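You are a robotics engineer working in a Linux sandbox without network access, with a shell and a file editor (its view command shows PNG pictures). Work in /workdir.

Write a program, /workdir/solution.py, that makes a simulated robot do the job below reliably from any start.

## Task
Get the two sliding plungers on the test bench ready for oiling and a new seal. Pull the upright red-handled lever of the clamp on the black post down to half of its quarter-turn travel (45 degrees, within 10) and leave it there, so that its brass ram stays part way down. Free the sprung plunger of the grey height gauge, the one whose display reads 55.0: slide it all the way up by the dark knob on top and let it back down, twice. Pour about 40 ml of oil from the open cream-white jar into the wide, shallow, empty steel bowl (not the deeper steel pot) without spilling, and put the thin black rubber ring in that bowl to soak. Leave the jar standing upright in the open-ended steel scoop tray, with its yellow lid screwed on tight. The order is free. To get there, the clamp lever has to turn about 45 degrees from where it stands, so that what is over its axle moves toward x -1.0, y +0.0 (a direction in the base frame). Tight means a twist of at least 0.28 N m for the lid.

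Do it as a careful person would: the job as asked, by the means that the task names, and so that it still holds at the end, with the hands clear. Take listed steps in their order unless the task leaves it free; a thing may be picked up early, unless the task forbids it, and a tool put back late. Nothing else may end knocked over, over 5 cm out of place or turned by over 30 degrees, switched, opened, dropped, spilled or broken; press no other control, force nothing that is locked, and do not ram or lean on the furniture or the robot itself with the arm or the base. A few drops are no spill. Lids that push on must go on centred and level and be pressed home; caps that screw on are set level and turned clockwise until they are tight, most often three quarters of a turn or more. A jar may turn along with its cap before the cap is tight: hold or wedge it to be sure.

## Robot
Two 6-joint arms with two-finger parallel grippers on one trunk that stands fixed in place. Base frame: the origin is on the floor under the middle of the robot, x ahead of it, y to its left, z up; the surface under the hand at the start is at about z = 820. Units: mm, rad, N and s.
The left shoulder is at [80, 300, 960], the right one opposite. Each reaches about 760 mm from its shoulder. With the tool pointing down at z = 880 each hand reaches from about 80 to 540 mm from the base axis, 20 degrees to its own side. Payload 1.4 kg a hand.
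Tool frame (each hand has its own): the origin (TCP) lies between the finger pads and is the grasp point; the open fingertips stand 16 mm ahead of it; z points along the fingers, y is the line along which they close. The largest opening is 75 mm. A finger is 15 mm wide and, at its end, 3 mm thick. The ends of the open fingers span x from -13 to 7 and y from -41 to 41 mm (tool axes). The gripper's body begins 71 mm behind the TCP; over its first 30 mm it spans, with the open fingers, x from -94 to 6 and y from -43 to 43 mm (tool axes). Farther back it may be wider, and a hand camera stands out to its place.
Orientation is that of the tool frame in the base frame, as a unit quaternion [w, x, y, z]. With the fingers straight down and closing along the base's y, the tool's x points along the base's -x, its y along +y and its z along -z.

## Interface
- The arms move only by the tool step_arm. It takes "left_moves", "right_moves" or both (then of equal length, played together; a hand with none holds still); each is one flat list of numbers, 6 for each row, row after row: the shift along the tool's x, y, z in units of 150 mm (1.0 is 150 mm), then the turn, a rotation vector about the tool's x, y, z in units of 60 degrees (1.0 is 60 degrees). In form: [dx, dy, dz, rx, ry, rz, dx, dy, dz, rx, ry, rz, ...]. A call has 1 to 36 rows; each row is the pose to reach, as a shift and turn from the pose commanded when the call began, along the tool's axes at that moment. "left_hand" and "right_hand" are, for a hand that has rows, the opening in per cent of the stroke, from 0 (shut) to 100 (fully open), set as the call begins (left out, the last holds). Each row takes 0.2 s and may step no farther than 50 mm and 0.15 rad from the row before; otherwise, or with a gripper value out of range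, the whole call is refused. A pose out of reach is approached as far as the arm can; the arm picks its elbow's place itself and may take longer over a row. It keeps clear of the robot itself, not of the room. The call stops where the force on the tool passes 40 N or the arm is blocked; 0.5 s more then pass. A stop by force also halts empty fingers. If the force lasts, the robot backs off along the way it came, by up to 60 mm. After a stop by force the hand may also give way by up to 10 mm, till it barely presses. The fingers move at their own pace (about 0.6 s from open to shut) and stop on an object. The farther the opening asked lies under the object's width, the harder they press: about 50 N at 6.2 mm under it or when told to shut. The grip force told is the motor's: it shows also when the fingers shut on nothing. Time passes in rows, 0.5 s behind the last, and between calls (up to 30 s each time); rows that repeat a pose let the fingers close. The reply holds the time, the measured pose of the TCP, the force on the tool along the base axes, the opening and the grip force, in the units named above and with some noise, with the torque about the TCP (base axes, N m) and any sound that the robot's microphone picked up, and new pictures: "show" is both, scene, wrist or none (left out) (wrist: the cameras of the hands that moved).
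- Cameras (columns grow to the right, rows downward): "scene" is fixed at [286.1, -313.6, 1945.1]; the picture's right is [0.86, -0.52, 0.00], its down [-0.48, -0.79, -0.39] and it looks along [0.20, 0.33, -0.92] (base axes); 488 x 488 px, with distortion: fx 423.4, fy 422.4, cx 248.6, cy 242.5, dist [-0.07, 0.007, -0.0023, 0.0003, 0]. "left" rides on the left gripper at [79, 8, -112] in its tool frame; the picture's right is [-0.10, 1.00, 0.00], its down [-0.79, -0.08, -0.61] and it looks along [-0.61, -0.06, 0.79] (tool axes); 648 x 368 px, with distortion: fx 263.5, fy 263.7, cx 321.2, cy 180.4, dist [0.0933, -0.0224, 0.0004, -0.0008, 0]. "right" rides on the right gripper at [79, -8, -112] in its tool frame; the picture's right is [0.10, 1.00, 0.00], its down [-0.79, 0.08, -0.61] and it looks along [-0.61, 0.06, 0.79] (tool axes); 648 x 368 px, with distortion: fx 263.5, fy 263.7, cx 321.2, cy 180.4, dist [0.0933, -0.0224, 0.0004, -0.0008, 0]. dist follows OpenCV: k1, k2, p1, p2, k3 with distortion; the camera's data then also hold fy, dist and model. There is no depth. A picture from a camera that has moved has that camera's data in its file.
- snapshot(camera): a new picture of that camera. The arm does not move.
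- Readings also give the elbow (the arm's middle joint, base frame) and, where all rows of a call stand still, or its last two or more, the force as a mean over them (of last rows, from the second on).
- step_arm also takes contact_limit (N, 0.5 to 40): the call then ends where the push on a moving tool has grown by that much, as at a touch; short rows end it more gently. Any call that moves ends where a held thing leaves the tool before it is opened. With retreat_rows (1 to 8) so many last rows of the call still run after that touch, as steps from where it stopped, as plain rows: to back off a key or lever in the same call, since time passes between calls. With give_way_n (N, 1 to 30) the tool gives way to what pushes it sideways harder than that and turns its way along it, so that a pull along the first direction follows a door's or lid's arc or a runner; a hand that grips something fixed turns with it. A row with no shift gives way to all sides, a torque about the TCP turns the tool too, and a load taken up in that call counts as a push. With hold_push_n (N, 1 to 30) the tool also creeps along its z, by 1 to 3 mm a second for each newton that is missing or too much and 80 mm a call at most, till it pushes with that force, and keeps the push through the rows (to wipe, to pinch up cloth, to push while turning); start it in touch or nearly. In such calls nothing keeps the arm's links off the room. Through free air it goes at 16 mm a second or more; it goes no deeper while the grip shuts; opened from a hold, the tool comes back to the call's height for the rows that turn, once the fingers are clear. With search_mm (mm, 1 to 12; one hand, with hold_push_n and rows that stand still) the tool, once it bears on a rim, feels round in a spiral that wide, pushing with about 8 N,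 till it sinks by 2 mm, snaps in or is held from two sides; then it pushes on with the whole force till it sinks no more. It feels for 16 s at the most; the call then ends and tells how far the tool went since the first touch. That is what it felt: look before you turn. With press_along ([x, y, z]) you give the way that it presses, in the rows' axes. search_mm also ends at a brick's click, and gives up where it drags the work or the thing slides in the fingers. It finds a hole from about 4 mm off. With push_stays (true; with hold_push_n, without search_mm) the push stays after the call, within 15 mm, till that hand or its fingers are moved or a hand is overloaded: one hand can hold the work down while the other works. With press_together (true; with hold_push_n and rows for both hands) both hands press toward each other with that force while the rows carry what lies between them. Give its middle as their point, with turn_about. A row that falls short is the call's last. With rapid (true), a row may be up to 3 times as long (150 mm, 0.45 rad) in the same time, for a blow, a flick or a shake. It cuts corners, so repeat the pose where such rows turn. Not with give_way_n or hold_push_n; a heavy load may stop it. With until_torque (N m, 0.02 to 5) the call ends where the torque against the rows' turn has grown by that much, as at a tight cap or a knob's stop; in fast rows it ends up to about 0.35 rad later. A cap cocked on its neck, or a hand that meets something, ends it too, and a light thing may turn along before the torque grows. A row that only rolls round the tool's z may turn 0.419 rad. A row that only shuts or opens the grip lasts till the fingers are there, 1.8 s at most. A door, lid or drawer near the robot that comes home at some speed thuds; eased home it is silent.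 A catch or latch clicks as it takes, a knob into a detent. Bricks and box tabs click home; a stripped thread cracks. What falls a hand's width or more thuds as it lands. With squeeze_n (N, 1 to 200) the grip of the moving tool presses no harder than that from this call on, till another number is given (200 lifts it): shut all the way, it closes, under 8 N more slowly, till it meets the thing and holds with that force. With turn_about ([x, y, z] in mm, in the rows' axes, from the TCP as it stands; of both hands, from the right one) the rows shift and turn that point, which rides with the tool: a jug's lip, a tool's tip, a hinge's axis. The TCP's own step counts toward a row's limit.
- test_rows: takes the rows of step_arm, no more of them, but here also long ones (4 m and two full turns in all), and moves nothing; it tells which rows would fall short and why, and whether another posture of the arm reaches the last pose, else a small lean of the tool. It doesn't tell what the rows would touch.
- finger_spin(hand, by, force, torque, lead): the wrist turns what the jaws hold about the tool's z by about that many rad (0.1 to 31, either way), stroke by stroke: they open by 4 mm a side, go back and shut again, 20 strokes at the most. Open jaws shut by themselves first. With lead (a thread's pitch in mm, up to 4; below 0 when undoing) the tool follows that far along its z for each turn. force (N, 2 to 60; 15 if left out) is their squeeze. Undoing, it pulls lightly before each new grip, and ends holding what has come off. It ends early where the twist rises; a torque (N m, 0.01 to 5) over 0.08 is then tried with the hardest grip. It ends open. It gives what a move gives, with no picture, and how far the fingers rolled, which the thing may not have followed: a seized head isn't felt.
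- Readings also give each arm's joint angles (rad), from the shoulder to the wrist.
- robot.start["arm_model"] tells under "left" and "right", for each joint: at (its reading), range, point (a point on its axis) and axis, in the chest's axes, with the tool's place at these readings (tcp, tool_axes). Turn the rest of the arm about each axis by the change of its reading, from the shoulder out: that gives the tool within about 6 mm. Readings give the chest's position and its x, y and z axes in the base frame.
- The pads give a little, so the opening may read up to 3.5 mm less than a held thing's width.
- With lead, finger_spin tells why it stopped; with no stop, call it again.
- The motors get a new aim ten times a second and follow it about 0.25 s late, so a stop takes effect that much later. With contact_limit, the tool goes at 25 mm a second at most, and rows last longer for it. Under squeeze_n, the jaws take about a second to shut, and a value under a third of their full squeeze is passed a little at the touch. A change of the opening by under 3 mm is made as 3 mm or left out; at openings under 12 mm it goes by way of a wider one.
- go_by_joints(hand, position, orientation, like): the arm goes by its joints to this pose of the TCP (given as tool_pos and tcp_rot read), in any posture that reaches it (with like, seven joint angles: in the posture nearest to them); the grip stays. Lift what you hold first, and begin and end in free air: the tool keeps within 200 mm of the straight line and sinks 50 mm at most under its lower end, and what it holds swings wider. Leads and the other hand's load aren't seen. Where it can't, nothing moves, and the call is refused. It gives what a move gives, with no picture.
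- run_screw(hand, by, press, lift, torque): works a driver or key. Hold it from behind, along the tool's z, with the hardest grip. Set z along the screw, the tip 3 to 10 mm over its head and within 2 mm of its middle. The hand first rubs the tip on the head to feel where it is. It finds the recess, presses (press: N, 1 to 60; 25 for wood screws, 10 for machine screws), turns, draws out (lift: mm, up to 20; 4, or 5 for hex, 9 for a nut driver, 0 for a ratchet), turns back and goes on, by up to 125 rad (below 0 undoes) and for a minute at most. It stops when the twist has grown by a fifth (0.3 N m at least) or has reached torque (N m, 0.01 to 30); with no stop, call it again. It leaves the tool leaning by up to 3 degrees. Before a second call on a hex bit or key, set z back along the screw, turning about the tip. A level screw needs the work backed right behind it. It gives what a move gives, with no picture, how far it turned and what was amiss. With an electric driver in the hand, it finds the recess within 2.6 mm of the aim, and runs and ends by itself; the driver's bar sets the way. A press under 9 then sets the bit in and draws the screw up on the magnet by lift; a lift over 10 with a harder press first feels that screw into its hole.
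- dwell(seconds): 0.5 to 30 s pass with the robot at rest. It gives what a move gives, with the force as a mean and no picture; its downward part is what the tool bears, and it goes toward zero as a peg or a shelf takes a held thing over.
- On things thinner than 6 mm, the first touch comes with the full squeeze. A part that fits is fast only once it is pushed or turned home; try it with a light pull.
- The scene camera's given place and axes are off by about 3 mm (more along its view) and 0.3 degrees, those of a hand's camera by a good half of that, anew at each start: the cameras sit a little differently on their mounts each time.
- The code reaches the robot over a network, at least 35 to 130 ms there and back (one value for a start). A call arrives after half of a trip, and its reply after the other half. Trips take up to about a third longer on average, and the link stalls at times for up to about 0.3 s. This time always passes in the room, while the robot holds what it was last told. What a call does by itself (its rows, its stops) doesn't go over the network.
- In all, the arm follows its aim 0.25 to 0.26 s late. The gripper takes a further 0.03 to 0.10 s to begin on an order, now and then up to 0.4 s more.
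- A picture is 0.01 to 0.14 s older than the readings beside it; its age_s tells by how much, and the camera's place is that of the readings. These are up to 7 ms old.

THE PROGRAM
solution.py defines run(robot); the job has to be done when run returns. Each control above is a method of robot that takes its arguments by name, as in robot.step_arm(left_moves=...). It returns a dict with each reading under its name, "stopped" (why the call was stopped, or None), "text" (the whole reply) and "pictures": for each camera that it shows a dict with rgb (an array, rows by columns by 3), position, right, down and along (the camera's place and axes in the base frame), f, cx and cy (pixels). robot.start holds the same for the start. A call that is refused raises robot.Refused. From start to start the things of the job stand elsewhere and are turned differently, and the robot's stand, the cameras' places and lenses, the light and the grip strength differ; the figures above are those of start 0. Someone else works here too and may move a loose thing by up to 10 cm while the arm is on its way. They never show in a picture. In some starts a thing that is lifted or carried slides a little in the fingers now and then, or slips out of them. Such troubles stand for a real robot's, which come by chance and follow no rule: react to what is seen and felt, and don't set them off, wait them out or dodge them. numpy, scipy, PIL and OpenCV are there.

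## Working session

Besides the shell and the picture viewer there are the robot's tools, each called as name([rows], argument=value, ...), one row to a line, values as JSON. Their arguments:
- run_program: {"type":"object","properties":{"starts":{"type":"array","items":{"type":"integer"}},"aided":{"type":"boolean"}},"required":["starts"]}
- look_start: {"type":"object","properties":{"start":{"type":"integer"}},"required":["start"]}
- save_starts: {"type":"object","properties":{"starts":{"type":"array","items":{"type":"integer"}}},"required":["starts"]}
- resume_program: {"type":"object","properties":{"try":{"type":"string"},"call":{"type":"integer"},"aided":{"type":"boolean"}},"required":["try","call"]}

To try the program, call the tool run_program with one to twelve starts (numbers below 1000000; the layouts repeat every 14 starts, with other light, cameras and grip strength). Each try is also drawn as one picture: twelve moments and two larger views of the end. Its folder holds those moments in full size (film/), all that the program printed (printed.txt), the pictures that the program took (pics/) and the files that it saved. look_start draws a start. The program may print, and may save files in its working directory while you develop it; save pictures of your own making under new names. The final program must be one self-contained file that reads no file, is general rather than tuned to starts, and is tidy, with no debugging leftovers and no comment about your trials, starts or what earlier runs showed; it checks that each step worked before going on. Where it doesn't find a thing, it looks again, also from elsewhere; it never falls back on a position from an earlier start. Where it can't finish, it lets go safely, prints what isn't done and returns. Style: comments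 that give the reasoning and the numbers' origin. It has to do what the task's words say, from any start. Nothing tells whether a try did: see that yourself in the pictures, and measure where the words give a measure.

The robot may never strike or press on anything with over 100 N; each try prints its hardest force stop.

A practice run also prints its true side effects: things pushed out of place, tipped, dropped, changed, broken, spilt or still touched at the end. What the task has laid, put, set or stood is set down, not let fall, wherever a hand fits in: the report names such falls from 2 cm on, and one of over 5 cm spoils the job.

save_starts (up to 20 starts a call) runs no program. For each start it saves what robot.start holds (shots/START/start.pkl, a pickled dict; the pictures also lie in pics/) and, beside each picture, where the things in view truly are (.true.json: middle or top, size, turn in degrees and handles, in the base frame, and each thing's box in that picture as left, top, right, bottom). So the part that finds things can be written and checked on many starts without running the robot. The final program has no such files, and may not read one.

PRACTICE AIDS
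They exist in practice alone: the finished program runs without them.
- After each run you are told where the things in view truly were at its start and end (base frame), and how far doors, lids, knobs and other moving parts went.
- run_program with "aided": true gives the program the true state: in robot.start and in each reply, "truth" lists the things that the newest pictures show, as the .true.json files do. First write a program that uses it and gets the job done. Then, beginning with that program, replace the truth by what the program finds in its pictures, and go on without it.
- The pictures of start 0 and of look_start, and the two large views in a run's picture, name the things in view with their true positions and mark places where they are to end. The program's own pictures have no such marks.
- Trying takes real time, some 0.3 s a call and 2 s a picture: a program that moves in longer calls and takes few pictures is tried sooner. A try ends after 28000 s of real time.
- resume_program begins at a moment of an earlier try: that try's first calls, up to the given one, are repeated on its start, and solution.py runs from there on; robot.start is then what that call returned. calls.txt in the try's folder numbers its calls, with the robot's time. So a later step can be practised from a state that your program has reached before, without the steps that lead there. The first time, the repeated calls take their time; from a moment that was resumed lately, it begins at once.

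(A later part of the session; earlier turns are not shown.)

```bash
cd /workdir/dev; cat core.py edges.py
```

```text
import copy
import functools
import itertools

import cv2
import numpy as np
from scipy.spatial.transform import Rotation

BENCH = 820.0                       # height of the bench top, from the task
UP = np.array([0.0, 0.0, 1.0])


class Trouble(Exception):
    """A step could not be done or could not be confirmed."""


# ------------------------------------------------------------------ geometry

def vec(*v):
    return np.array(v, float)


def unit(v):
    return v / np.linalg.norm(v, axis=-1, keepdims=True)


def norm(v):
    return float(np.linalg.norm(v))


def turn(rotvec):
    return Rotation.from_rotvec(rotvec).as_matrix()


def rotvec(R):
    return Rotation.from_matrix(R).as_rotvec()


def yaw(deg):
    return turn(UP * np.radians(deg))


def level(deg):
    """The level unit vector with this heading."""
    return yaw(deg)[:, 0]


def heading(v):
    return float(np.degrees(np.arctan2(v[1], v[0])))


def at_height(p, h):
    """The point h mm over the bench, above or below p."""
    return vec(p[0], p[1], BENCH + h)


def aim(head, pitch, roll=0.0):
    """Tool axes for fingers with this heading and pitch (90 is straight down)."""
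    return yaw(head) @ turn([0, np.radians(pitch - 90), 0]) @ np.diag([-1.0, 1, -1]) @ yaw(roll)


def as_axes(columns):
    u, _, v = np.linalg.svd(np.array(columns, float).T)
    return u @ v


def circle(centre, radius, axis=UP, n=72):
    a = unit(np.cross([0.0, 1.0, 0.0], axis))
    t = np.linspace(0, 2 * np.pi, n, endpoint=False)[:, None]
    return centre + radius * (np.cos(t) * a + np.sin(t) * np.cross(axis, a))


def align(a, b):
    """The smallest turn that takes the direction a to b."""
    axis = np.cross(a, b)
    return turn(axis / (norm(axis) + 1e-9) * np.arctan2(norm(axis), a @ b))


# ---------------------------------------------------------------------- arms

WIDE = 75.0                         # the fingers' largest opening
JOINTS = [0, 1, 3, 4, 5, 6]         # the third of the seven listed joints is fixed
# How far each joint trails its command because of friction (rad).
TRAIL = vec(3.5, 12, 7.5, 4.5, 6, 4.5) / 1000
STIFFNESS = vec(80, 80, 80, 20, 20, 15)        # of the joints' controllers (N m per rad)
# How far each joint yields to its load behind the motor's encoder (rad per N m).
FLEX = np.radians([0, 0.045, 0.22, 0.1, 1.1, 0])
LINK_KG = vec(1.47, 0.98, 0.47, 0.4, 0.7)      # rough masses, used only with FLEX
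# An arm's unknown errors and their likely sizes: six joint zeros, the place of its
# foot, and the shift and turn of the camera on its mount.
ARM_SIGMA = np.r_[np.radians([1.5, 1, 1, 4, 4, 4]), 12, 12, 5, 1.5, 1.5, 1.5, np.radians([0.2] * 3)]


class Arm:
    """One arm: its kinematics as read and as they truly are, and its latest state."""

    def __init__(self, robot, side):
        self.robot, self.side = robot, side
        self.out = 1 if side == "left" else -1      # sign of y on this arm's side
        model, chest = robot.start["arm_model"][side], vec(*robot.start["chest position"])
        self.zero = np.array(model["at"])[JOINTS]
        self.limits = np.array(model["range"])[JOINTS]
        self.points = np.array(model["point"])[JOINTS] + chest
        self.axes = unit(np.array(model["axis"])[JOINTS])
        self.tcp, self.tool = np.array(model["tcp"]) + chest, as_axes(model["tool_axes"])
        self.errors = np.zeros(len(ARM_SIGMA))
        self.other, self.load = None, None          # the other arm, and what this one holds
        self.read(robot.start)
        self.rest()
        # Where the camera sits in the tool frame, by the readings.
        picture = robot.start["pictures"][side]
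        p, R = self.chain(self.q)[:2]
        self.eye = R.T @ (picture["position"] - p)
        self.eye_axes = R.T @ as_axes([picture[k] for k in ("right", "down", "along")])

    def chain(self, q):
        """The tool's pose and every joint's point and axis at the angles q."""
        R, t = np.eye(3), np.zeros(3)
        points, axes = np.empty((6, 3)), np.empty((6, 3))
        for i, step in enumerate(turn(self.axes * (q - self.zero)[:, None])):
            points[i], axes[i] = R @ self.points[i] + t, R @ self.axes[i]
            t, R = t + R @ (self.points[i] - step @ self.points[i]), R @ step
        return R @ self.tcp + t, R @ self.tool, points, axes

    def sag(self, q):
        """How far the joints yield to the arm's weight."""
        p, R, P, axes = self.chain(q)
        centres = np.vstack([(P[1:4] + P[2:5]) / 2, P[5], p + R @ [-44, 0, -90]])
        levers = (centres[None] - P[:, None]) / 1000
        beyond = np.arange(1, 6)[None] >= np.arange(6)[:, None]
        moments = np.cross((levers * (beyond * LINK_KG)[..., None]).sum(1), -9.81 * UP)
        return FLEX * (axes * moments).sum(1)

    def true_pose(self, q):
        p, R = self.chain(q + self.errors[:6] + self.sag(q))[:2]
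        return p + self.errors[6:9], R

    def angles(self, p, R, q):
        """Angles near q at which the ideal arm has this pose, and the miss in mm."""
        for _ in range(40):
            now, axes_now, P, axes = self.chain(q)
            miss = np.r_[(p - now) / 200, rotvec(R @ axes_now.T)]
            if np.abs(miss).max() < 5e-5:
                break
            J = np.vstack([np.cross(axes, now - P).T / 200, axes.T])
            step = np.linalg.solve(J.T @ J + 1e-3 * np.eye(6), J.T @ miss)
            q = np.clip(q + step * min(1, 0.4 / np.abs(step).max()),
                        self.limits[:, 0] - 0.1, self.limits[:, 1] + 0.1)
        return q, 200 * norm(miss)

    def solve(self, p, R, near=None):
        """The readings at which the tool truly has this pose, or None if out of reach."""
        near = self.zero if near is None else near
        q, miss = self.angles(p - self.errors[6:9], R, near + self.errors[:6])
        q = q - self.errors[:6] - self.sag(q)
        return q if miss < 0.5 and self.room(q) > 0.02 else None

    def room(self, q):
        """Distance to the nearest joint limit; a straight elbow counts as one, 0.3 rad early."""
        low = self.limits[:, 0] + [0, 0, 0.3, 0, 0, 0]
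        return float(np.minimum(q - low, self.limits[:, 1] - q).min())

    def read(self, reply):
        w, x, y, z = reply[self.side + "_tcp_rot"]
        self.q = self.angles(vec(*reply[self.side + "_tool_pos"]),
                             Rotation.from_quat([x, y, z, w]).as_matrix(),
                             np.array(reply[self.side + "_joint angles"])[JOINTS])[0]
        self.force = vec(*reply.get(self.side + "_mean force", reply[self.side + "_force"]))
        self.torque = vec(*reply[self.side + "_torque"])
        self.opening = reply[self.side + "_opening"]

    @property
    def p(self):
        return self.true_pose(self.q)[0]

    @property
    def R(self):
        return self.true_pose(self.q)[1]

    def facing(self, p):
        """The heading from this arm's foot to p: the one that keeps the wrist straight."""
        return heading(p - self.points[0])

    def play(self, qs, opening=None, touching=False, push=None, **options):
        """Send the joints through the angles qs, one row each. In free air the command is
        corrected by what the joints fell short; when `touching` something it is not, so
        that the push stays known. `push` is a force to exert (N)."""
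        pushes = np.linspace(self.push, np.zeros(3) if push is None else push, len(qs) + 1)[1:]
        if opening is not None:
            options[self.side + "_hand"] = float(np.clip(100 * opening / WIDE, 0, 100))
        for first in range(0, len(qs), 36):
            p0, R0 = self.chain(self.sent)[:2]
            rows, goal, lean = [], self.goal, self.lean
            for q, push in zip(qs[first:first + 36], pushes[first:]):
                # Lead each joint by its friction, in the direction in which it moves.
                moved = np.abs(q - goal) > 0.0012
                lean, goal = np.where(moved, np.sign(q - goal), lean), np.where(moved, q, goal)
                p, _, points, axes = self.chain(q)
                spring = np.cross(axes, (p - points) / 1000) @ push / STIFFNESS
                sent = q + TRAIL * lean + self.short + spring
                p, R = self.chain(sent)[:2]
                rows += [*(R0.T @ (p - p0) / 150), *(rotvec(R0.T @ R) / (np.pi / 3))]
            try:
                reply = self.robot.step_arm(**{self.side + "_moves": [float(v) for v in rows]}, **options)
            except self.robot.Refused as why:
                raise Trouble(f"a move of the {self.side} hand was refused: {why}") from None
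            self.sent, self.goal, self.lean, self.push = sent, goal, lean, push
            self.read(reply)
            self.other.read(reply)
            if reply["stopped"]:
                self.rest()         # a stop takes the command back to the tool
                raise Trouble(reply["stopped"].split(";")[0])
            if self.load and not self.holding():
                raise Trouble(f"the {self.load.thing.name} has left the {self.side} hand")
        if not touching:
            self.goal, self.short = self.q, self.sent - self.q - TRAIL * self.lean

    def holding(self):
        """Whether the fingers still stand as far apart as when they took their load."""
        return bool(self.load) and self.opening > max(self.load.width - 6, self.load.width / 2)

    def rest(self):
        """Take it that the command lies where the arm is."""
        self.sent, self.goal = self.q, self.q
        self.lean = np.zeros(6)     # -1 to 1: which way each joint last dragged its friction
        self.short = np.zeros(6)    # what each joint falls short apart from that
        self.push = np.zeros(3)

    def nearest(self, p, R, near=None, most=40):
        """The angles for a pose. Where it is too far, the hand leans back by up to `most`
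        degrees, about the foot of what it holds: that brings the wrist nearer the shoulder."""
        pivot = self.load.foot if self.load else np.zeros(3)
        for deg in range(0, most + 1, 2):
            leaning = turn(-np.radians(deg) * level(self.facing(p) + 90)) @ R
            q = self.solve(p + (R - leaning) @ pivot, leaning, near)
            if q is not None:
                return q
        raise Trouble(f"the {self.side} hand cannot reach {np.round(p)}")

    def sweep(self, keys, step=35.0):
        """Rows that lead through these angles by at most `step` mm and 6 degrees each."""
        qs = []
        for start, end in zip([self.goal] + keys, keys):
            poses = [self.chain(q)[:2] for q in np.linspace(start, end, 5)]
            worst = max(max(norm(b[0] - a[0]) / step, norm(rotvec(a[1].T @ b[1])) / 0.105)
                        for a, b in zip(poses, poses[1:]))
            qs += list(np.linspace(start, end, max(1, int(np.ceil(4 * worst - 0.1))) + 1)[1:])
        return qs

    def follow(self, poses, step=25.0, most=0, hold=0, **options):
        """Move the tool through these poses, and stay at the last for `hold` rows."""
        keys = [self.goal]
        for p, R in poses:
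            keys.append(self.nearest(p, R, keys[-1], most))
        self.play(self.sweep(keys[1:], step) + keys[-1:] * hold, **options)

    def between(self, p, R, step):
        """Poses on the straight way to this one. They take their axes from the joints' own
        way there, so that the wrist never tries to roll through its stop."""
        end = self.nearest(p, R)
        p0, p = self.true_pose(self.goal)[0], self.true_pose(end)[0]
        n = int(np.ceil(max(norm(p - p0) / step, np.abs(end - self.goal)[3:].max() / 0.3, 1)))
        return [(p0 + f * (p - p0), self.true_pose(self.goal + f * (end - self.goal))[1])
                for f in np.linspace(0, 1, n + 1)[1:]]

    def line(self, p, R=None, step=25.0, **options):
        """Move the tool straight to a pose; without R it keeps its axes."""
        R = self.true_pose(self.goal)[1] if R is None else R
        self.follow(self.between(p, R, step), step, most=40, **options)

    def grip(self, opening, squeeze=200):
        """Open or shut the fingers where the hand is, and wait for them."""
        self.play([self.goal] * 6, opening, touching=True, squeeze_n=squeeze)

    def look(self):
        """A new picture from this hand's camera."""
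        return View(self.robot.snapshot(camera=self.side)["pictures"][self.side], self)


# ------------------------------------------------------------------- cameras

SCENE_SIGMA = np.r_[3, 3, 5, np.radians([0.3] * 3)]     # the task's figures


def finger_corners(opening, side):
    """Corners of one finger in the tool frame: a thin tip that widens to a broad root."""
    y = opening / 2
    return np.array([[x, side * (y + dy), z] for x, dy, z in [
        (7, 0, 16), (7, 3, 16), (-9, 0, 16), (-9, 3, 16),
        (7, 0, -60), (7, 24, -60), (-70, 0, -60), (-70, 24, -60)]])


class View:
    """A picture with its camera. A hand's picture also knows the posture it was taken in."""

    def __init__(self, picture, arm=None, errors=None):
        self.rgb, self.arm = picture["rgb"], arm
        self.K = np.array([[picture["f"], 0, picture["cx"]],
                           [0, picture.get("fy", picture["f"]), picture["cy"]], [0, 0, 1.0]])
        self.dist = np.array(picture.get("dist", np.zeros(5)), float)
        self.given = (np.array(picture["position"], float),
                      as_axes([picture[k] for k in ("right", "down", "along")]))
        self.clear = np.full(self.rgb.shape[:2], 255, np.uint8)     # 0 where the own hand is
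        if arm:
            R = self.given[1] @ arm.eye_axes.T
            self.q = arm.angles(self.given[0] - R @ arm.eye, R, arm.q)[0]
            self.bent = self.q + arm.sag(self.q)
            self.o, self.R = arm.eye, arm.eye_axes
            for side in (-1, 1):
                hull = cv2.convexHull(self.pixels(finger_corners(arm.opening, side)).astype(np.int32))
                cv2.fillConvexPoly(self.clear, hull, 0)
            self.clear[int(self.pixels(vec(7, 0, -60))[0, 1]):] = 0
            self.clear = cv2.erode(self.clear, np.ones((11, 11), np.uint8))
        self.place(arm.errors if arm else np.zeros(6) if errors is None else errors)

    def without(self, points):
        """This view with the outline of these points blanked, for what hides behind them."""
        other = copy.copy(self)
        other.clear = self.clear.copy()
        hull = cv2.convexHull(np.clip(self.pixels(points), -2000, 2000).astype(np.int32))
        cv2.fillConvexPoly(other.clear, hull, 0)
        return other

    def pose(self, errors):
        """The camera's true place and axes, given its arm's or its own errors."""
        if not self.arm:
            return self.given[0] + errors[:3], turn(errors[3:]) @ self.given[1]
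        p, R = self.arm.chain(self.bent + errors[:6])[:2]
        return (p + errors[6:9] + R @ (self.arm.eye + errors[9:12]),
                R @ turn(errors[12:]) @ self.arm.eye_axes)

    def place(self, errors):
        self.o, self.R = self.pose(errors)

    def pixels(self, points):
        """Where points lie in the picture; those behind or far beside it land far outside."""
        c = (np.atleast_2d(points) - self.o) @ self.R
        x = c[..., :2] / np.maximum(c[..., 2:], 1e-3)
        r2 = np.minimum((x ** 2).sum(-1, keepdims=True), 3.0)
        k1, k2, p1, p2, k3 = self.dist
        x = np.clip(x, -20, 20)
        u, v = x[..., :1], x[..., 1:]
        x = x * (1 + r2 * (k1 + r2 * (k2 + r2 * k3))) + np.concatenate(
            [2 * p1 * u * v + p2 * (r2 + 2 * u * u), p1 * (r2 + 2 * v * v) + 2 * p2 * u * v], -1)
        return x * self.K.diagonal()[:2] + self.K[:2, 2]

    def rays(self, pixels):
        """Unit directions in the base frame through these pixels."""
        flat = cv2.undistortPointsIter(np.array(pixels, float).reshape(-1, 1, 2), self.K, self.dist,
                                       None, None, (cv2.TERM_CRITERIA_COUNT, 20, 0)).reshape(-1, 2)
        return unit(np.c_[flat, np.ones(len(flat))] @ self.R.T)

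    def on_plane(self, pixels, z):
        rays = self.rays(pixels)
        return self.o + rays * (z - self.o[2]) / rays[:, 2:]

    def sample(self, pixels, image=None):
        """The picture's values at an array of pixels, and which of them are in sight."""
        uv = np.asarray(pixels, np.float32)
        values = cv2.remap(self.rgb if image is None else image, uv, None, cv2.INTER_LINEAR,
                           borderMode=cv2.BORDER_REPLICATE)
        return values, cv2.remap(self.clear, uv, None, cv2.INTER_LINEAR) == 255


def plan_grid(x0, x1, y0, y1, z, step=1.0):
    """Points of a level grid; x runs down its rows and y along them."""
    x, y = np.meshgrid(np.arange(x0, x1, step), np.arange(y0, y1, step), indexing="ij")
    return np.dstack([x, y, np.full(x.shape, float(z))])


# --------------------------------------------------------------- calibration

def bench_marks(view):
    """Speckles of the bench top in one picture: their places, descriptors and pixels."""
    grid = plan_grid(180, 640, -450, 450, BENCH)
    rgb, seen = view.sample(view.pixels(grid))
    if view.arm:    # far parts are too blurred, and dark ones are not bench
        seen &= (np.linalg.norm(grid - view.o, axis=2) < 480) & (rgb.max(2) > 60)
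    weight, grey = seen.astype(np.float32), np.log(rgb.mean(2, dtype=np.float32) + 10)

    def blur(sigma):
        return cv2.GaussianBlur(grey * weight, (0, 0), sigma) / (cv2.GaussianBlur(weight, (0, 0), sigma) + 1e-4)

    grain = np.clip(128 + 1200 * (blur(0.8) - blur(5)) * weight, 0, 255).astype(np.uint8)
    inside = cv2.erode(seen.astype(np.uint8), np.ones((9, 9), np.uint8))
    keys, descriptors = cv2.SIFT_create(1500, contrastThreshold=0.02).detectAndCompute(grain, inside)
    if len(keys) < 20:
        return None
    places = grid[0, 0] + np.array([[k.pt[1], k.pt[0], 0] for k in keys])
    return places, descriptors, view.rays(view.pixels(places)) @ view.R


def shared_marks(a, b):
    """Camera-frame rays to the marks that two pictures share, or None."""
    apart = np.abs(a[0][:, None, :2] - b[0][None, :, :2]).max(2)
    unlike = (a[1] ** 2).sum(1)[:, None] + (b[1] ** 2).sum(1) - 2 * a[1] @ b[1].T
    unlike[apart > 90] = 1e9        # more than six degrees of error can shift a mark
    best, second = np.partition(unlike, 1, axis=1)[:, :2].T
    i = np.flatnonzero((best < 0.75 ** 2 * second) & (second < 1e9))
    j = unlike[i].argmin(1)
    if len(i) < 15:
        return None
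    H, agree = cv2.findHomography(a[0][i, :2], b[0][j, :2], cv2.RANSAC, 1.2)
    if H is None or len(set(j[agree.ravel() > 0])) < 15:
        return None
    keep = np.flatnonzero(agree)
    keep = keep[np.linspace(0, len(keep) - 1, min(40, len(keep))).astype(int)]
    return a[2][i[keep]], b[2][j[keep]]


def calibrate(views, arms):
    """Find the errors of both arms and of the scene camera that make all pictures agree on
    where the bench's speckles lie. Returns the scene camera's errors and, for each arm,
    how many of its pictures agree with others."""
    marks = [bench_marks(v) for v in views]
    pairs = [(i, j, shared_marks(marks[i], marks[j])) for i in range(len(views)) for j in range(i)
             if marks[i] and marks[j] and (views[i].arm or views[j].arm)]
    pairs = [pair for pair in pairs if pair[2]]
    if not pairs:
        return np.zeros(6), [0, 0]
    owner = [np.concatenate([[pair[k]] * len(pair[2][0]) for pair in pairs]) for k in (0, 1)]
    rays = [np.vstack([pair[2][k] for pair in pairs]) for k in (0, 1)]
    sigma, n = np.r_[ARM_SIGMA, ARM_SIGMA, SCENE_SIGMA], len(ARM_SIGMA)
    share = {arms[0]: slice(0, n), arms[1]: slice(n, 2 * n), None: slice(2 * n, None)}
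    # Each picture may also be a little off by itself: the joints have some play.
    play = np.r_[[0.6] * 3, np.radians([0.15] * 3)]

    def poses(x):
        return [v.pose((x * sigma)[share[v.arm]]) for v in views]

    def gaps(cameras, own):
        o = np.array([c[0] for c in cameras]) + own[:, :3] * play[:3]
        R = turn(own[:, 3:] * play[3:]) @ np.array([c[1] for c in cameras])
        hits = []
        for k, ray in zip(owner, rays):
            d = np.einsum("nij,nj->ni", R[k], ray)
            hits.append(o[k, :2] + d[:, :2] * ((BENCH - o[k, 2]) / d[:, 2])[:, None])
        # In proportion to the cameras' height, or sinking them all would shrink the gaps.
        return (hits[0] - hits[1]) * (nominal / (o[owner[0], 2] + o[owner[1], 2] - 2 * BENCH))[:, None]

    heights = np.array([v.given[0][2] - BENCH for v in views])
    nominal = heights[owner[0]] + heights[owner[1]]
    x, own = np.zeros(len(sigma)), np.zeros((len(views), 6))
    for k in range(14):
        cameras = poses(x)
        gap = gaps(cameras, own)
        columns = [gaps(poses(x + d), own) - gap for d in 1e-3 * np.eye(len(x))]
        columns += [gaps(cameras, own + d.reshape(own.shape)) - gap for d in 1e-3 * np.eye(own.size)]
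        J = np.array(columns).reshape(len(columns), -1).T / 1e-3
        miss = np.linalg.norm(gap, axis=1)
        weight = np.repeat(1 / (1 + (miss / max(1.0, 40 * 0.6 ** k)) ** 2), 2)
        step = np.linalg.solve(J.T @ (J * weight[:, None]) + np.eye(J.shape[1]),
                               J.T @ (weight * gap.ravel()) + np.r_[x, own.ravel()])
        x, own = x - step[:len(x)], own - step[len(x):].reshape(own.shape)
    errors = x * sigma
    for arm in arms:
        arm.errors = errors[share[arm]]
    for view in views:
        view.place(errors[share[view.arm]])
    good = np.bincount(np.concatenate([k[miss < 1.0] for k in owner]), minlength=len(views)) >= 40
    return errors[share[None]], [sum(g for g, v in zip(good, views) if v.arm is arm) for arm in arms]

# -------------------------------------------------------------- finding edges

def tint(rgb, name):
    """One number for each pixel, little affected by exposure and colour cast."""
    r, g, b = np.moveaxis(rgb.astype(np.float32), -1, 0)
    if name == "yellow":
        return (np.minimum(r, 1.3 * g) - b) / (r + b + 30) * 2
    if name == "red":
        return (r - np.maximum(g, b)) / (r + 30) * 2
    grey = np.log((r + g + b) / 3 + 15)
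    return 0.3 * grey if name == "black" else grey      # for edges far starker than stains


def arc(view, centre, axis, radius, height, part="all", n=60):
    """Points, tangents and outward directions of a circle on a round thing: all of it,
    or the part that is near to or far from the camera."""
    middle = centre + height * axis
    points = circle(middle, radius, axis, n)
    outward = (points - middle) / radius
    facing = ((view.o - points) * outward).sum(1)
    keep = {"all": np.ones(n, bool), "near": facing > 0, "far": facing < 0}[part]
    return points[keep], np.cross(axis, outward[keep]), outward[keep]


def flanks(view, centre, axis, radius, low, high, n=12):
    """The same for the two straight sides of a cylinder's outline."""
    toward = view.o - centre - ((view.o - centre) @ axis) * axis
    cos = min(1.0, radius / norm(toward))
    sides = [cos * unit(toward) + s * np.sqrt(1 - cos ** 2) * unit(np.cross(axis, toward)) for s in (-1, 1)]
    n = n if cos < 0.8 else 0       # from right above, no sides show
    outward = np.repeat(sides, n, axis=0)
    along = np.tile(np.linspace(low, high, n), 2)[:, None] * axis
    return centre + radius * outward + along, np.tile(axis, (2 * n, 1)), outward


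def segment(a, b, outward, n=16):
    """The same for a straight edge, short of its corners."""
    points = a + np.linspace(0.06, 0.94, n)[:, None] * (b - a)
    return points, np.tile(unit(b - a), (n, 1)), np.tile(outward, (n, 1))


def find_edges(view, curve, name, kind, reach):
    """Look across a curve for an edge: a "fall" or "rise" outward, a "step" either way,
    or a "bright" or "dark" line. For the points in sight, returns them, their pixels'
    normals, how far off the edge lies and how clear it is (0 to 1). Distances are in
    pixels, or in units of 0.7 mm where the camera is so near that a pixel is finer."""
    points, tangents, outward = curve
    if len(points) == 0:
        return points, np.zeros((0, 2)), np.zeros(0), np.zeros(0)
    uv = view.pixels(points)
    along = unit(view.pixels(points + 0.2 * tangents) - uv + 1e-9)
    normal = along[:, ::-1] * [1, -1]
    normal *= np.where(((view.pixels(points + 0.2 * outward) - uv) * normal).sum(1) < 0, -1, 1)[:, None]
    zoom = max(1.0, 0.7 * view.K[0, 0] / norm(points.mean(0) - view.o))
    steps = np.arange(-2 * reach - 5, 2 * reach + 6) / 2
    strip = uv[:, None] + zoom * steps[:, None] * normal[:, None]
    samples = [view.sample(strip + zoom * d * along[:, None]) for d in (-1, 0, 1)]
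    v = np.mean([tint(rgb, name) for rgb, _ in samples], axis=0)
    seen = samples[1][1][:, len(steps) // 2 - 5:len(steps) // 2 + 6].all(1)
    rise = v[:, 6:-2] - v[:, 2:-6]
    ridge = v[:, 4:-4] - (v[:, :-8] + v[:, 8:]) / 2
    answer = {"rise": rise, "fall": -rise, "step": np.abs(rise), "bright": ridge, "dark": -ridge}[kind]
    answer, steps = answer * samples[1][1][:, 4:-4], steps[4:-4]
    soft = np.maximum(answer, 0) / (np.abs(answer) + 0.1)
    best = (soft * np.exp(-0.25 * (steps / reach) ** 2))[:, 1:-1].argmax(1) + 1
    rows = np.arange(len(best))
    for _ in range(3):      # from the weighted choice, climb to the edge's own peak
        best = np.clip(best + np.array([answer[rows, best + d] for d in (-1, 0, 1)]).argmax(0) - 1,
                       1, len(steps) - 2)
    a, b, c = (answer[rows, best + d] for d in (-1, 0, 1))
    shift = steps[best] + 0.5 * np.clip((c - a) / np.maximum(2 * (2 * b - a - c), 1e-6), -1, 1)
    clear = np.clip((b - 0.02) / 0.1, 0, 1)
    return points[seen], normal[seen] / zoom, shift[seen], clear[seen]


def fit(views, edges, centre, axes, freedom, reaches=(9, 6, 4, 2, 2)):
    """Move a thing's model until its edges lie on those in the pictures. `freedom` is how
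    far it may be off: along the base's three axes (mm) and about them (degrees). Returns
    its place, its axes, and the share of its edges in sight that were found."""
    scale = np.r_[freedom[:3], np.radians(freedom[3:])]
    x, start, start_axes = np.zeros(6), centre, axes
    for reach in reaches:
        J, shift, clear = [], [], []
        for view in views:
            for curve, name, kind in edges(view, centre, axes):
                points, normal, d, c = find_edges(view, curve, name, kind, reach)
                if len(points):
                    uv = view.pixels(points)
                    G = np.stack([((view.pixels(points + 0.1 * e) - uv) * normal).sum(1) / 0.1
                                  for e in np.eye(3)], 1)
                    J.append(np.hstack([G, np.cross(points - centre, G)]) * scale)
                    shift.append(d)
                    clear.append(c)
        if sum(map(len, J)) < 15:
            return start, start_axes, 0.0
        J, shift, clear = np.vstack(J), np.concatenate(shift), np.concatenate(clear)
        step = np.zeros(6)
        for width in (reach / 2, reach / 3, reach / 4, reach / 4):
            w = clear / (1 + ((shift - J @ step) / width) ** 2) ** 2
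            step = np.linalg.solve(J.T @ (J * w[:, None]) + np.eye(6), J.T @ (w * shift) - x)
        x += step
        centre, axes = start + (x * scale)[:3], turn((x * scale)[3:]) @ start_axes
    return centre, axes, float((clear * (np.abs(shift - J @ step) < 1.0)).mean())
```

```bash
cd /workdir/dev; cat models.py find.py
```

```text
# --------------------------------------------------------- the things' shapes
# All sizes are in mm, measured in the hand cameras' pictures; heights count from the foot.

JAR_R, JAR_H = 34.0, 88.0
NECK_R, MOUTH_R, NECK_LOW = 25.9, 23.4, 68.2      # outside, inside, and where the inside widens
BORE_R, SHOULDER, JAR_FLOOR = 31.5, 54.0, 3.0     # the inside of the jar's straight part
COLLAR_R, COLLAR_H = 28.6, 71.0                   # the yellow ring under the neck
LID_R, LID_H, LID_SEAT = 29.0, 14.5, 77.0         # the last is its lower edge when screwed on
BOWL_R, BOWL_H, BOWL_FLOOR = 60.0, 54.0, 2.0
RING_R, RING_H = 13.9, 3.5
KNOB_R, KNOB_H, KNOB_AT = 10.5, 18.0, 249.0       # the last is its middle's height at rest
GRIP_R, GRIP_L, LEVER_L, AXLE_AT = 9.5, 60.0, 105.0, 183.0      # LEVER_L: axle to mid-grip
# The tray's floor, from one corner of its open end round to the other, about the place
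# where the jar is to stand; and the height of its walls at these corners.
TRAY = np.array([[-96, -74.4, 0], [57.5, -47.2, 0], [57.5, 47.2, 0], [-96, 74.4, 0]])
TRAY_WALLS, TRAY_FLOOR = vec(23, 67.5, 67.5, 23), 2.0


def jar_edges(view, foot, axes):
    up = axes[:, 2]
    sight = view.o - foot - JAR_H * up
    edges = [(flanks(view, foot, up, JAR_R, 10, 46), "grey", "step")]
    if norm(sight) > 1.1 * view.K[0, 0]:    # from afar the rim and the collar are mere lines
        return edges + [(arc(view, foot, up, (NECK_R + MOUTH_R) / 2, JAR_H), "grey", "bright"),
                        (arc(view, foot, up, COLLAR_R - 1, COLLAR_H + 0.7, "near"), "yellow", "bright")]
    edges += [(arc(view, foot, up, COLLAR_R, COLLAR_H, "near"), "yellow", "fall"),
              (arc(view, foot, up, NECK_R, COLLAR_H + 1.9, "near"), "yellow", "rise"),
              (flanks(view, foot, up, NECK_R, 75, 87, 4), "grey", "step")]
    if unit(sight) @ up > 0.2:
        edges += [(arc(view, foot, up, NECK_R, JAR_H, "far"), "grey", "step"),
                  (arc(view, foot, up, MOUTH_R, JAR_H, "near"), "grey", "rise")]
    if unit(sight) @ up > 0.62:
        edges += [(arc(view, foot, up, MOUTH_R, NECK_LOW, "far"), "grey", "rise")]
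    return edges


def lid_edges(view, foot, axes):
    up = axes[:, 2]
    return [(arc(view, foot, up, LID_R - 0.5, LID_H, "far"), "yellow", "fall"),
            (arc(view, foot, up, LID_R - 0.5, LID_H, "near"), "grey", "fall"),
            (arc(view, foot, up, LID_R, 0, "near"), "yellow", "fall")]


def closed_jar_edges(view, foot, axes):
    up = axes[:, 2]
    edges = [(flanks(view, foot, up, JAR_R, 10, 46), "grey", "step"),
             (arc(view, foot, up, COLLAR_R, COLLAR_H, "near"), "yellow", "fall")]
    if (view.o - foot) @ up > LID_SEAT + LID_H + 20:
        return edges + lid_edges(view, foot + LID_SEAT * up, axes)[:2]
    return edges + [(flanks(view, foot, up, LID_R, LID_SEAT + 2, LID_SEAT + LID_H - 2, 4), "yellow", "fall")]


def bowl_edges(view, foot, axes):
    up = axes[:, 2]
    return [(arc(view, foot, up, BOWL_R, BOWL_H), "grey", "step"),
            (arc(view, foot, up, 54, 0, "near"), "grey", "rise")]


def ring_edges(view, foot, axes):
    return [(arc(view, foot, axes[:, 2], RING_R, RING_H / 2, n=36), "black", "dark")]


def tray_edges(view, foot, axes):
    low = foot + TRAY @ axes.T + UP
    high = low + TRAY_WALLS[:, None] * UP
    walls = [(k, unit(np.cross(low[k + 1] - low[k], UP))) for k in range(3)]
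    # Seen from outside, a wall hides the feet of the others.
    near = [cv2.convexHull(view.pixels(np.vstack([low[k:k + 2], high[k:k + 2]])).astype(np.float32))
            for k, outward in walls if (view.o - low[k]) @ outward > 0]
    edges = []
    for k, outward in walls:
        curve = segment(low[k], low[k + 1], outward)
        keep = [all(cv2.pointPolygonTest(hull, tuple(uv), True) < 2 for hull in near)
                for uv in view.pixels(curve[0])]
        edges += [(tuple(part[keep] for part in curve), "black", "step"),
                  (segment(high[k], high[k + 1], outward), "black", "step")]
    return edges


def rod_edges(view, middle, up, radius, length, name, kind):
    """The outline of a short rod: its sides, and the half of each end that stands out."""
    ends = [arc(view, middle, up, radius, h, "far" if (view.o - middle - h * up) @ up * h > 0 else "near", 24)
            for h in (-length / 2, length / 2)]
    return [(flanks(view, middle, up, radius, 2 - length / 2, length / 2 - 2), name, kind)] + [
        ((points, tangents, np.tile(way * up, (len(points), 1))), name, kind)
        for (points, tangents, _), way in zip(ends, (-1, 1))]


def knob_edges(view, middle, axes):
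    return rod_edges(view, middle, axes[:, 2], KNOB_R, KNOB_H, "grey", "rise")


def lever_edges(view, middle, axes):
    return rod_edges(view, middle, axes[:, 2], GRIP_R, GRIP_L, "red", "fall")

# ------------------------------------------------------------- finding things

BENCH_BOX = (180, 620, -480, 480)       # x and y ranges in which a hand can take anything
# How far a fit may move a thing that stands, or is held: mm along and degrees about x, y, z.
STANDING, HELD = vec(8, 8, 2, 0.01, 0.01, 4), vec(4, 4, 4, 4, 4, 0.01)
FOUND = 0.4         # share of edges: real things show over half of theirs, bare bench under a third


def plan_view(view, grid, name):
    """A tint of the picture as it would look from above on a level grid, and where it is seen."""
    rgb, seen = view.sample(view.pixels(grid))
    if view.arm:    # a hand's camera is no use far off or at a grazing angle
        away = np.linalg.norm(grid - view.o, axis=2)
        seen &= (away < 480) & (view.o[2] - grid[..., 2] > 0.3 * away)
    return tint(rgb, name), seen


def peaks(scores, apart, n=3):
    """The indices of the n best places that lie some cells apart."""
    scores, found = scores.copy(), []
    for _ in range(n):
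        i, j = np.unravel_index(scores.argmax(), scores.shape)
        found.append((i, j))
        scores[max(0, i - apart):i + apart, max(0, j - apart):j + apart] = -9
    return found


def box_round(p, reach):
    return p[0] - reach, p[0] + reach, p[1] - reach, p[1] + reach


class Thing:
    """A round thing on the bench: how it looks, and where it was last seen. It is first
    spotted by level `circles`: radius, height, the distance from there to either side of
    the edge, the tint, and the kind of edge. `hold` is how it is taken: at what height,
    how far ahead of the TCP on the pads, and how wide it is there."""

    def __init__(self, name, radius, height, edges, circles=None, hold=None):
        self.name, self.radius, self.height = name, radius, height
        self.edges, self.circles, self.hold = edges, circles, hold
        self.foot, self.axes, self.sure = None, np.eye(3), False

    def posts(self):
        """Upright cylinders that it fills: x, y, radius and height."""
        return np.array([[*self.foot[:2], self.radius, self.height]])

    def outline(self, foot, axes, margin=0.0):
        """Points round its foot and its top."""
        up = axes[:, 2]
        return np.vstack([circle(foot + h * up, self.radius + margin, up, 12) for h in (-margin, self.height + margin)])

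    def guesses(self, views, box, step=1.25):
        """The places in the box, with axes, round which the circles show best."""
        total, count = 0, 0
        rows, columns = (int((box[k + 1] - box[k]) / step) for k in (0, 2))
        for radius, height, width, name, kind in self.circles:
            pad = int((radius + width) / step) + 2
            grid = plan_grid(-pad, rows + pad, -pad, columns + pad, 0) * step + [box[0], box[2], BENCH + height]

            def at(image, offset):
                i, j = np.round(offset).astype(int) + pad
                return image[i:i + rows, j:j + columns]

            for view in views:
                image, seen = plan_view(view, grid, name)
                for spoke in circle(np.zeros(3), 1 / step, n=24)[:, :2]:
                    inner, line, outer = (at(image, (radius + d) * spoke) for d in (-width, 0, width))
                    answer = (np.minimum(inner, outer) - line if kind == "dark" else
                              line - np.maximum(inner, outer) if kind == "bright" else
                              (inner - outer) / 3 if kind == "fall" else np.abs(inner - outer))
                    weight = at(seen, (radius - width) * spoke) & at(seen, (radius + width) * spoke)
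                    total = total + weight * np.clip(answer, -0.05, 0.25)
                    count = count + weight.astype(np.float32)
        # Half a blank view is added, so that a glimpse of a few spokes can't score well.
        scores = total / (count + 12 * len(self.circles))
        return [(vec(box[0] + i * step, box[2] + j * step, BENCH), np.eye(3)) for i, j in peaks(scores, 16)]

    def match(self, views, foot, axes):
        """Fit it near a place in each of the pictures that show most of that place from
        nearest. The middle one of three results counts, as one view may be blocked."""
        outline = self.outline(foot, axes)
        views = sorted(views, key=lambda v: norm(v.o - foot) / (v.sample(v.pixels(outline)[None])[1].mean() + 1e-3))
        fits = sorted((fit([view], self.edges, foot, axes, STANDING) for view in views[:3]), key=lambda f: f[2])
        return fits[len(fits) // 2]

    def search(self, views, box=BENCH_BOX):
        """Look for it all over the box. Tells whether it was found."""
        for guess in self.guesses(views, box):
            foot, axes, share = self.match(views, *guess)
            self.sure = share >= FOUND
            if self.sure:
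                self.foot, self.axes = foot, axes
                break
        return self.sure


class Tray(Thing):
    def posts(self):
        corners = np.c_[(self.foot + TRAY @ self.axes.T)[:, :2], np.full(4, 4.0), TRAY_WALLS]
        return np.vstack([np.linspace(a, b, 12) for a, b in zip(corners, corners[1:])])

    def outline(self, foot, axes, margin=0.0):
        low = foot + TRAY @ axes.T
        return np.vstack([low, low + TRAY_WALLS[:, None] * UP])

    def guesses(self, views, box, step=3.0):
        """From every side its three walls are dark, and the floor between them is not."""
        pad = 60
        grid = plan_grid(box[0] - pad * step, box[1] + pad * step, box[2] - pad * step, box[3] + pad * step,
                         BENCH + 8, step)
        images, seen = np.array([plan_view(view, grid, "grey") for view in views]).transpose(1, 0, 2, 3)
        mean = (images * seen).sum(0) / np.maximum(seen.sum(0), 1)
        dark = np.clip(np.percentile(mean[seen.any(0)], 60) - mean, 0, 1.0) * seen.any(0)
        scores = []
        for angle in range(0, 360, 5):
            corners = TRAY @ yaw(angle).T
            wall, floor, outside = np.zeros((3, 2 * pad + 1, 2 * pad + 1), np.float32)
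            for image, size, thickness in ((wall, 1.0, 2), (floor, 0.45, 6), (outside, 1.6, 3)):
                pixels = np.round(16 * (corners[:, 1::-1] * size / step + pad)).astype(np.int32)
                cv2.polylines(image, [pixels], False, 1.0, thickness, shift=4)
            kernel = wall / wall.sum() - 0.6 * floor / floor.sum() - 0.4 * outside / outside.sum()
            scores.append(cv2.filter2D(dark.astype(np.float32), -1, kernel)[pad:-pad, pad:-pad])
        best, angle = np.max(scores, axis=0), 5 * np.argmax(scores, axis=0)
        return [(at_height(grid[i + pad, j + pad], 0), yaw(angle[i, j])) for i, j in peaks(best, 10)]


def things():
    ring = Thing("ring", RING_R + 2, RING_H, ring_edges, [(RING_R, RING_H / 2, 4.0, "grey", "dark")],
                 hold=(0, 16, RING_H))
    lid = Thing("lid", LID_R, LID_H, lid_edges, [(LID_R, LID_H / 2, 9.0, "yellow", "fall")],
                hold=(8, 11, 2 * LID_R))
    jar = Thing("jar", JAR_R, JAR_H, jar_edges, [((NECK_R + MOUTH_R) / 2, JAR_H, 3.5, "grey", "bright"),
                                                 (COLLAR_R - 1, COLLAR_H + 1, 4.5, "yellow", "bright")],
                hold=(44, 0, 2 * JAR_R))
    closed = Thing("closed jar", JAR_R, LID_SEAT + LID_H, closed_jar_edges,
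                   [(LID_R, LID_SEAT + LID_H / 2, 9.0, "yellow", "fall")], hold=(LID_SEAT + 8, 9, 2 * LID_R))
    bowl = Thing("bowl", BOWL_R, BOWL_H, bowl_edges, [(BOWL_R - 0.5, BOWL_H, 3.0, "grey", "step")])
    return ring, lid, jar, closed, bowl, Tray("tray", 90, TRAY_WALLS.max(), tray_edges)


def bench_front(views):
    """The x of the bench's front edge, where the dark floor ends."""
    grid = plan_grid(120, 360, -200, 200, BENCH, 2.0)
    images, seen = np.array([plan_view(view, grid, "grey") for view in views]).transpose(1, 0, 2, 3)
    both = seen[:, 4:] * seen[:, :-4]
    rise = (np.clip(images[:, 4:] - images[:, :-4], -0.5, 0.5) * both).sum((0, 2)) / (both.sum((0, 2)) + 50)
    return grid[rise.argmax() + 2, 0, 0]


def redness(view, points):
    """How red (0 to 1) the picture is at a grid of points; nan where they are out of sight."""
    rgb, seen = view.sample(view.pixels(points))
    return np.where(seen, np.clip((tint(rgb, "red") - 0.3) / 0.6, 0, 1), np.nan)


def red_patch(views, low, high, width):
    """The place at the back of the bench that is red between these heights from every side,
    or None. Other red things lie at other heights, so their sight lines don't meet there."""
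    grids = [plan_grid(540, 800, -450, 450, BENCH + h, 2.5) for h in np.linspace(low, high, 5)]
    reds = np.array([cv2.GaussianBlur(np.mean([redness(view, grid) for grid in grids], axis=0), (0, 0), width / 8)
                     for view in views])
    count = np.isfinite(reds).sum(0)
    scores = np.exp(np.nansum(np.log(reds + 0.01), axis=0) / np.maximum(count, 1)) * (count >= 3)
    best = peaks(scores, 1, 1)[0]
    return at_height(grids[0][best], 0) if scores[best] > 0.35 else None


def lever_way(angle):
    """The direction of the lever when pulled toward the robot by this angle."""
    return turn([0, -np.radians(angle), 0]) @ UP


def lever_angle(views, axle):
    """The angle at which the lever's red grip shows in these pictures, or None."""
    angles = np.arange(-20.0, 110.0)
    radii = np.linspace(LEVER_L - GRIP_L / 2 + 5, LEVER_L + GRIP_L / 2 - 5, 11)
    points = axle + radii[:, None] * np.array([lever_way(a) for a in angles])[:, None]
    red = np.prod([np.nan_to_num(redness(view, points)).mean(1) for view in views], axis=0)
    weight = np.maximum(red - 0.6 * red.max(), 0) * (np.abs(angles - angles[red.argmax()]) < 15)
    return float(weight @ angles / weight.sum()) if red.max() > 0.5 ** len(views) else None


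# -------------------------------------------------------------------- the oil

SLICES = np.arange(JAR_FLOOR, JAR_H, 0.25) + 0.125          # heights of thin slices of the jar
SLICE_R = np.interp(SLICES, [SHOULDER, NECK_LOW], [BORE_R, MOUTH_R])


def oil_volume(height):
    """The ml in the upright jar when the oil stands this high."""
    return float(np.interp(height, SLICES, np.cumsum(np.pi * SLICE_R ** 2) * 0.25 / 1000))


def oil_kept(tilt):
    """The ml that stay in the jar at this tilt: all that lies lower than the lip."""
    t = np.radians(tilt)
    c = np.clip((MOUTH_R - (JAR_H - SLICES) / np.tan(t)) / SLICE_R, -1, 1)
    return float((SLICE_R ** 2 * (np.arccos(c) - c * np.sqrt(1 - c * c))).sum() * 0.25 / 1000)


def oil_profile(view, foot):
    """For each slice of the standing jar, how much lighter the far wall looks just below
    it than just above it, through the mouth; nan where it is out of sight."""
    away = heading(foot - view.o)
    spokes = np.array([level(away + a) for a in range(-45, 46)])
    wall = foot + SLICES[:, None, None] * UP + SLICE_R[:, None, None] * spokes
    rgb, seen = view.sample(view.pixels(wall))
    for h in (JAR_H, NECK_LOW):
        part = (foot[2] + h - view.o[2]) / (wall[..., 2:] - view.o[2])
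        seen &= np.linalg.norm((view.o + part * (wall - view.o) - foot)[..., :2], axis=2) < MOUTH_R - 1.2
    grey = cv2.blur(tint(rgb, "grey"), (5, 7))
    step = np.roll(grey, 5, 0) - np.roll(grey, -5, 0)
    seen = np.roll(seen, 8, 0) & np.roll(seen, -8, 0)
    count = seen.sum(1)
    return np.where(count >= 20, (np.clip(step, -0.4, 0.4) * seen).sum(1) / np.maximum(count, 1), np.nan)


def oil_height(profiles):
    """Where the oil's sheen begins in these profiles, or None if no clear step shows."""
    count = np.isfinite(profiles).sum(0)
    step = np.nansum(profiles, axis=0) / np.sqrt(np.maximum(count, 1))
    return float(SLICES[step.argmax()]) if step.max() > 0.06 else None
```

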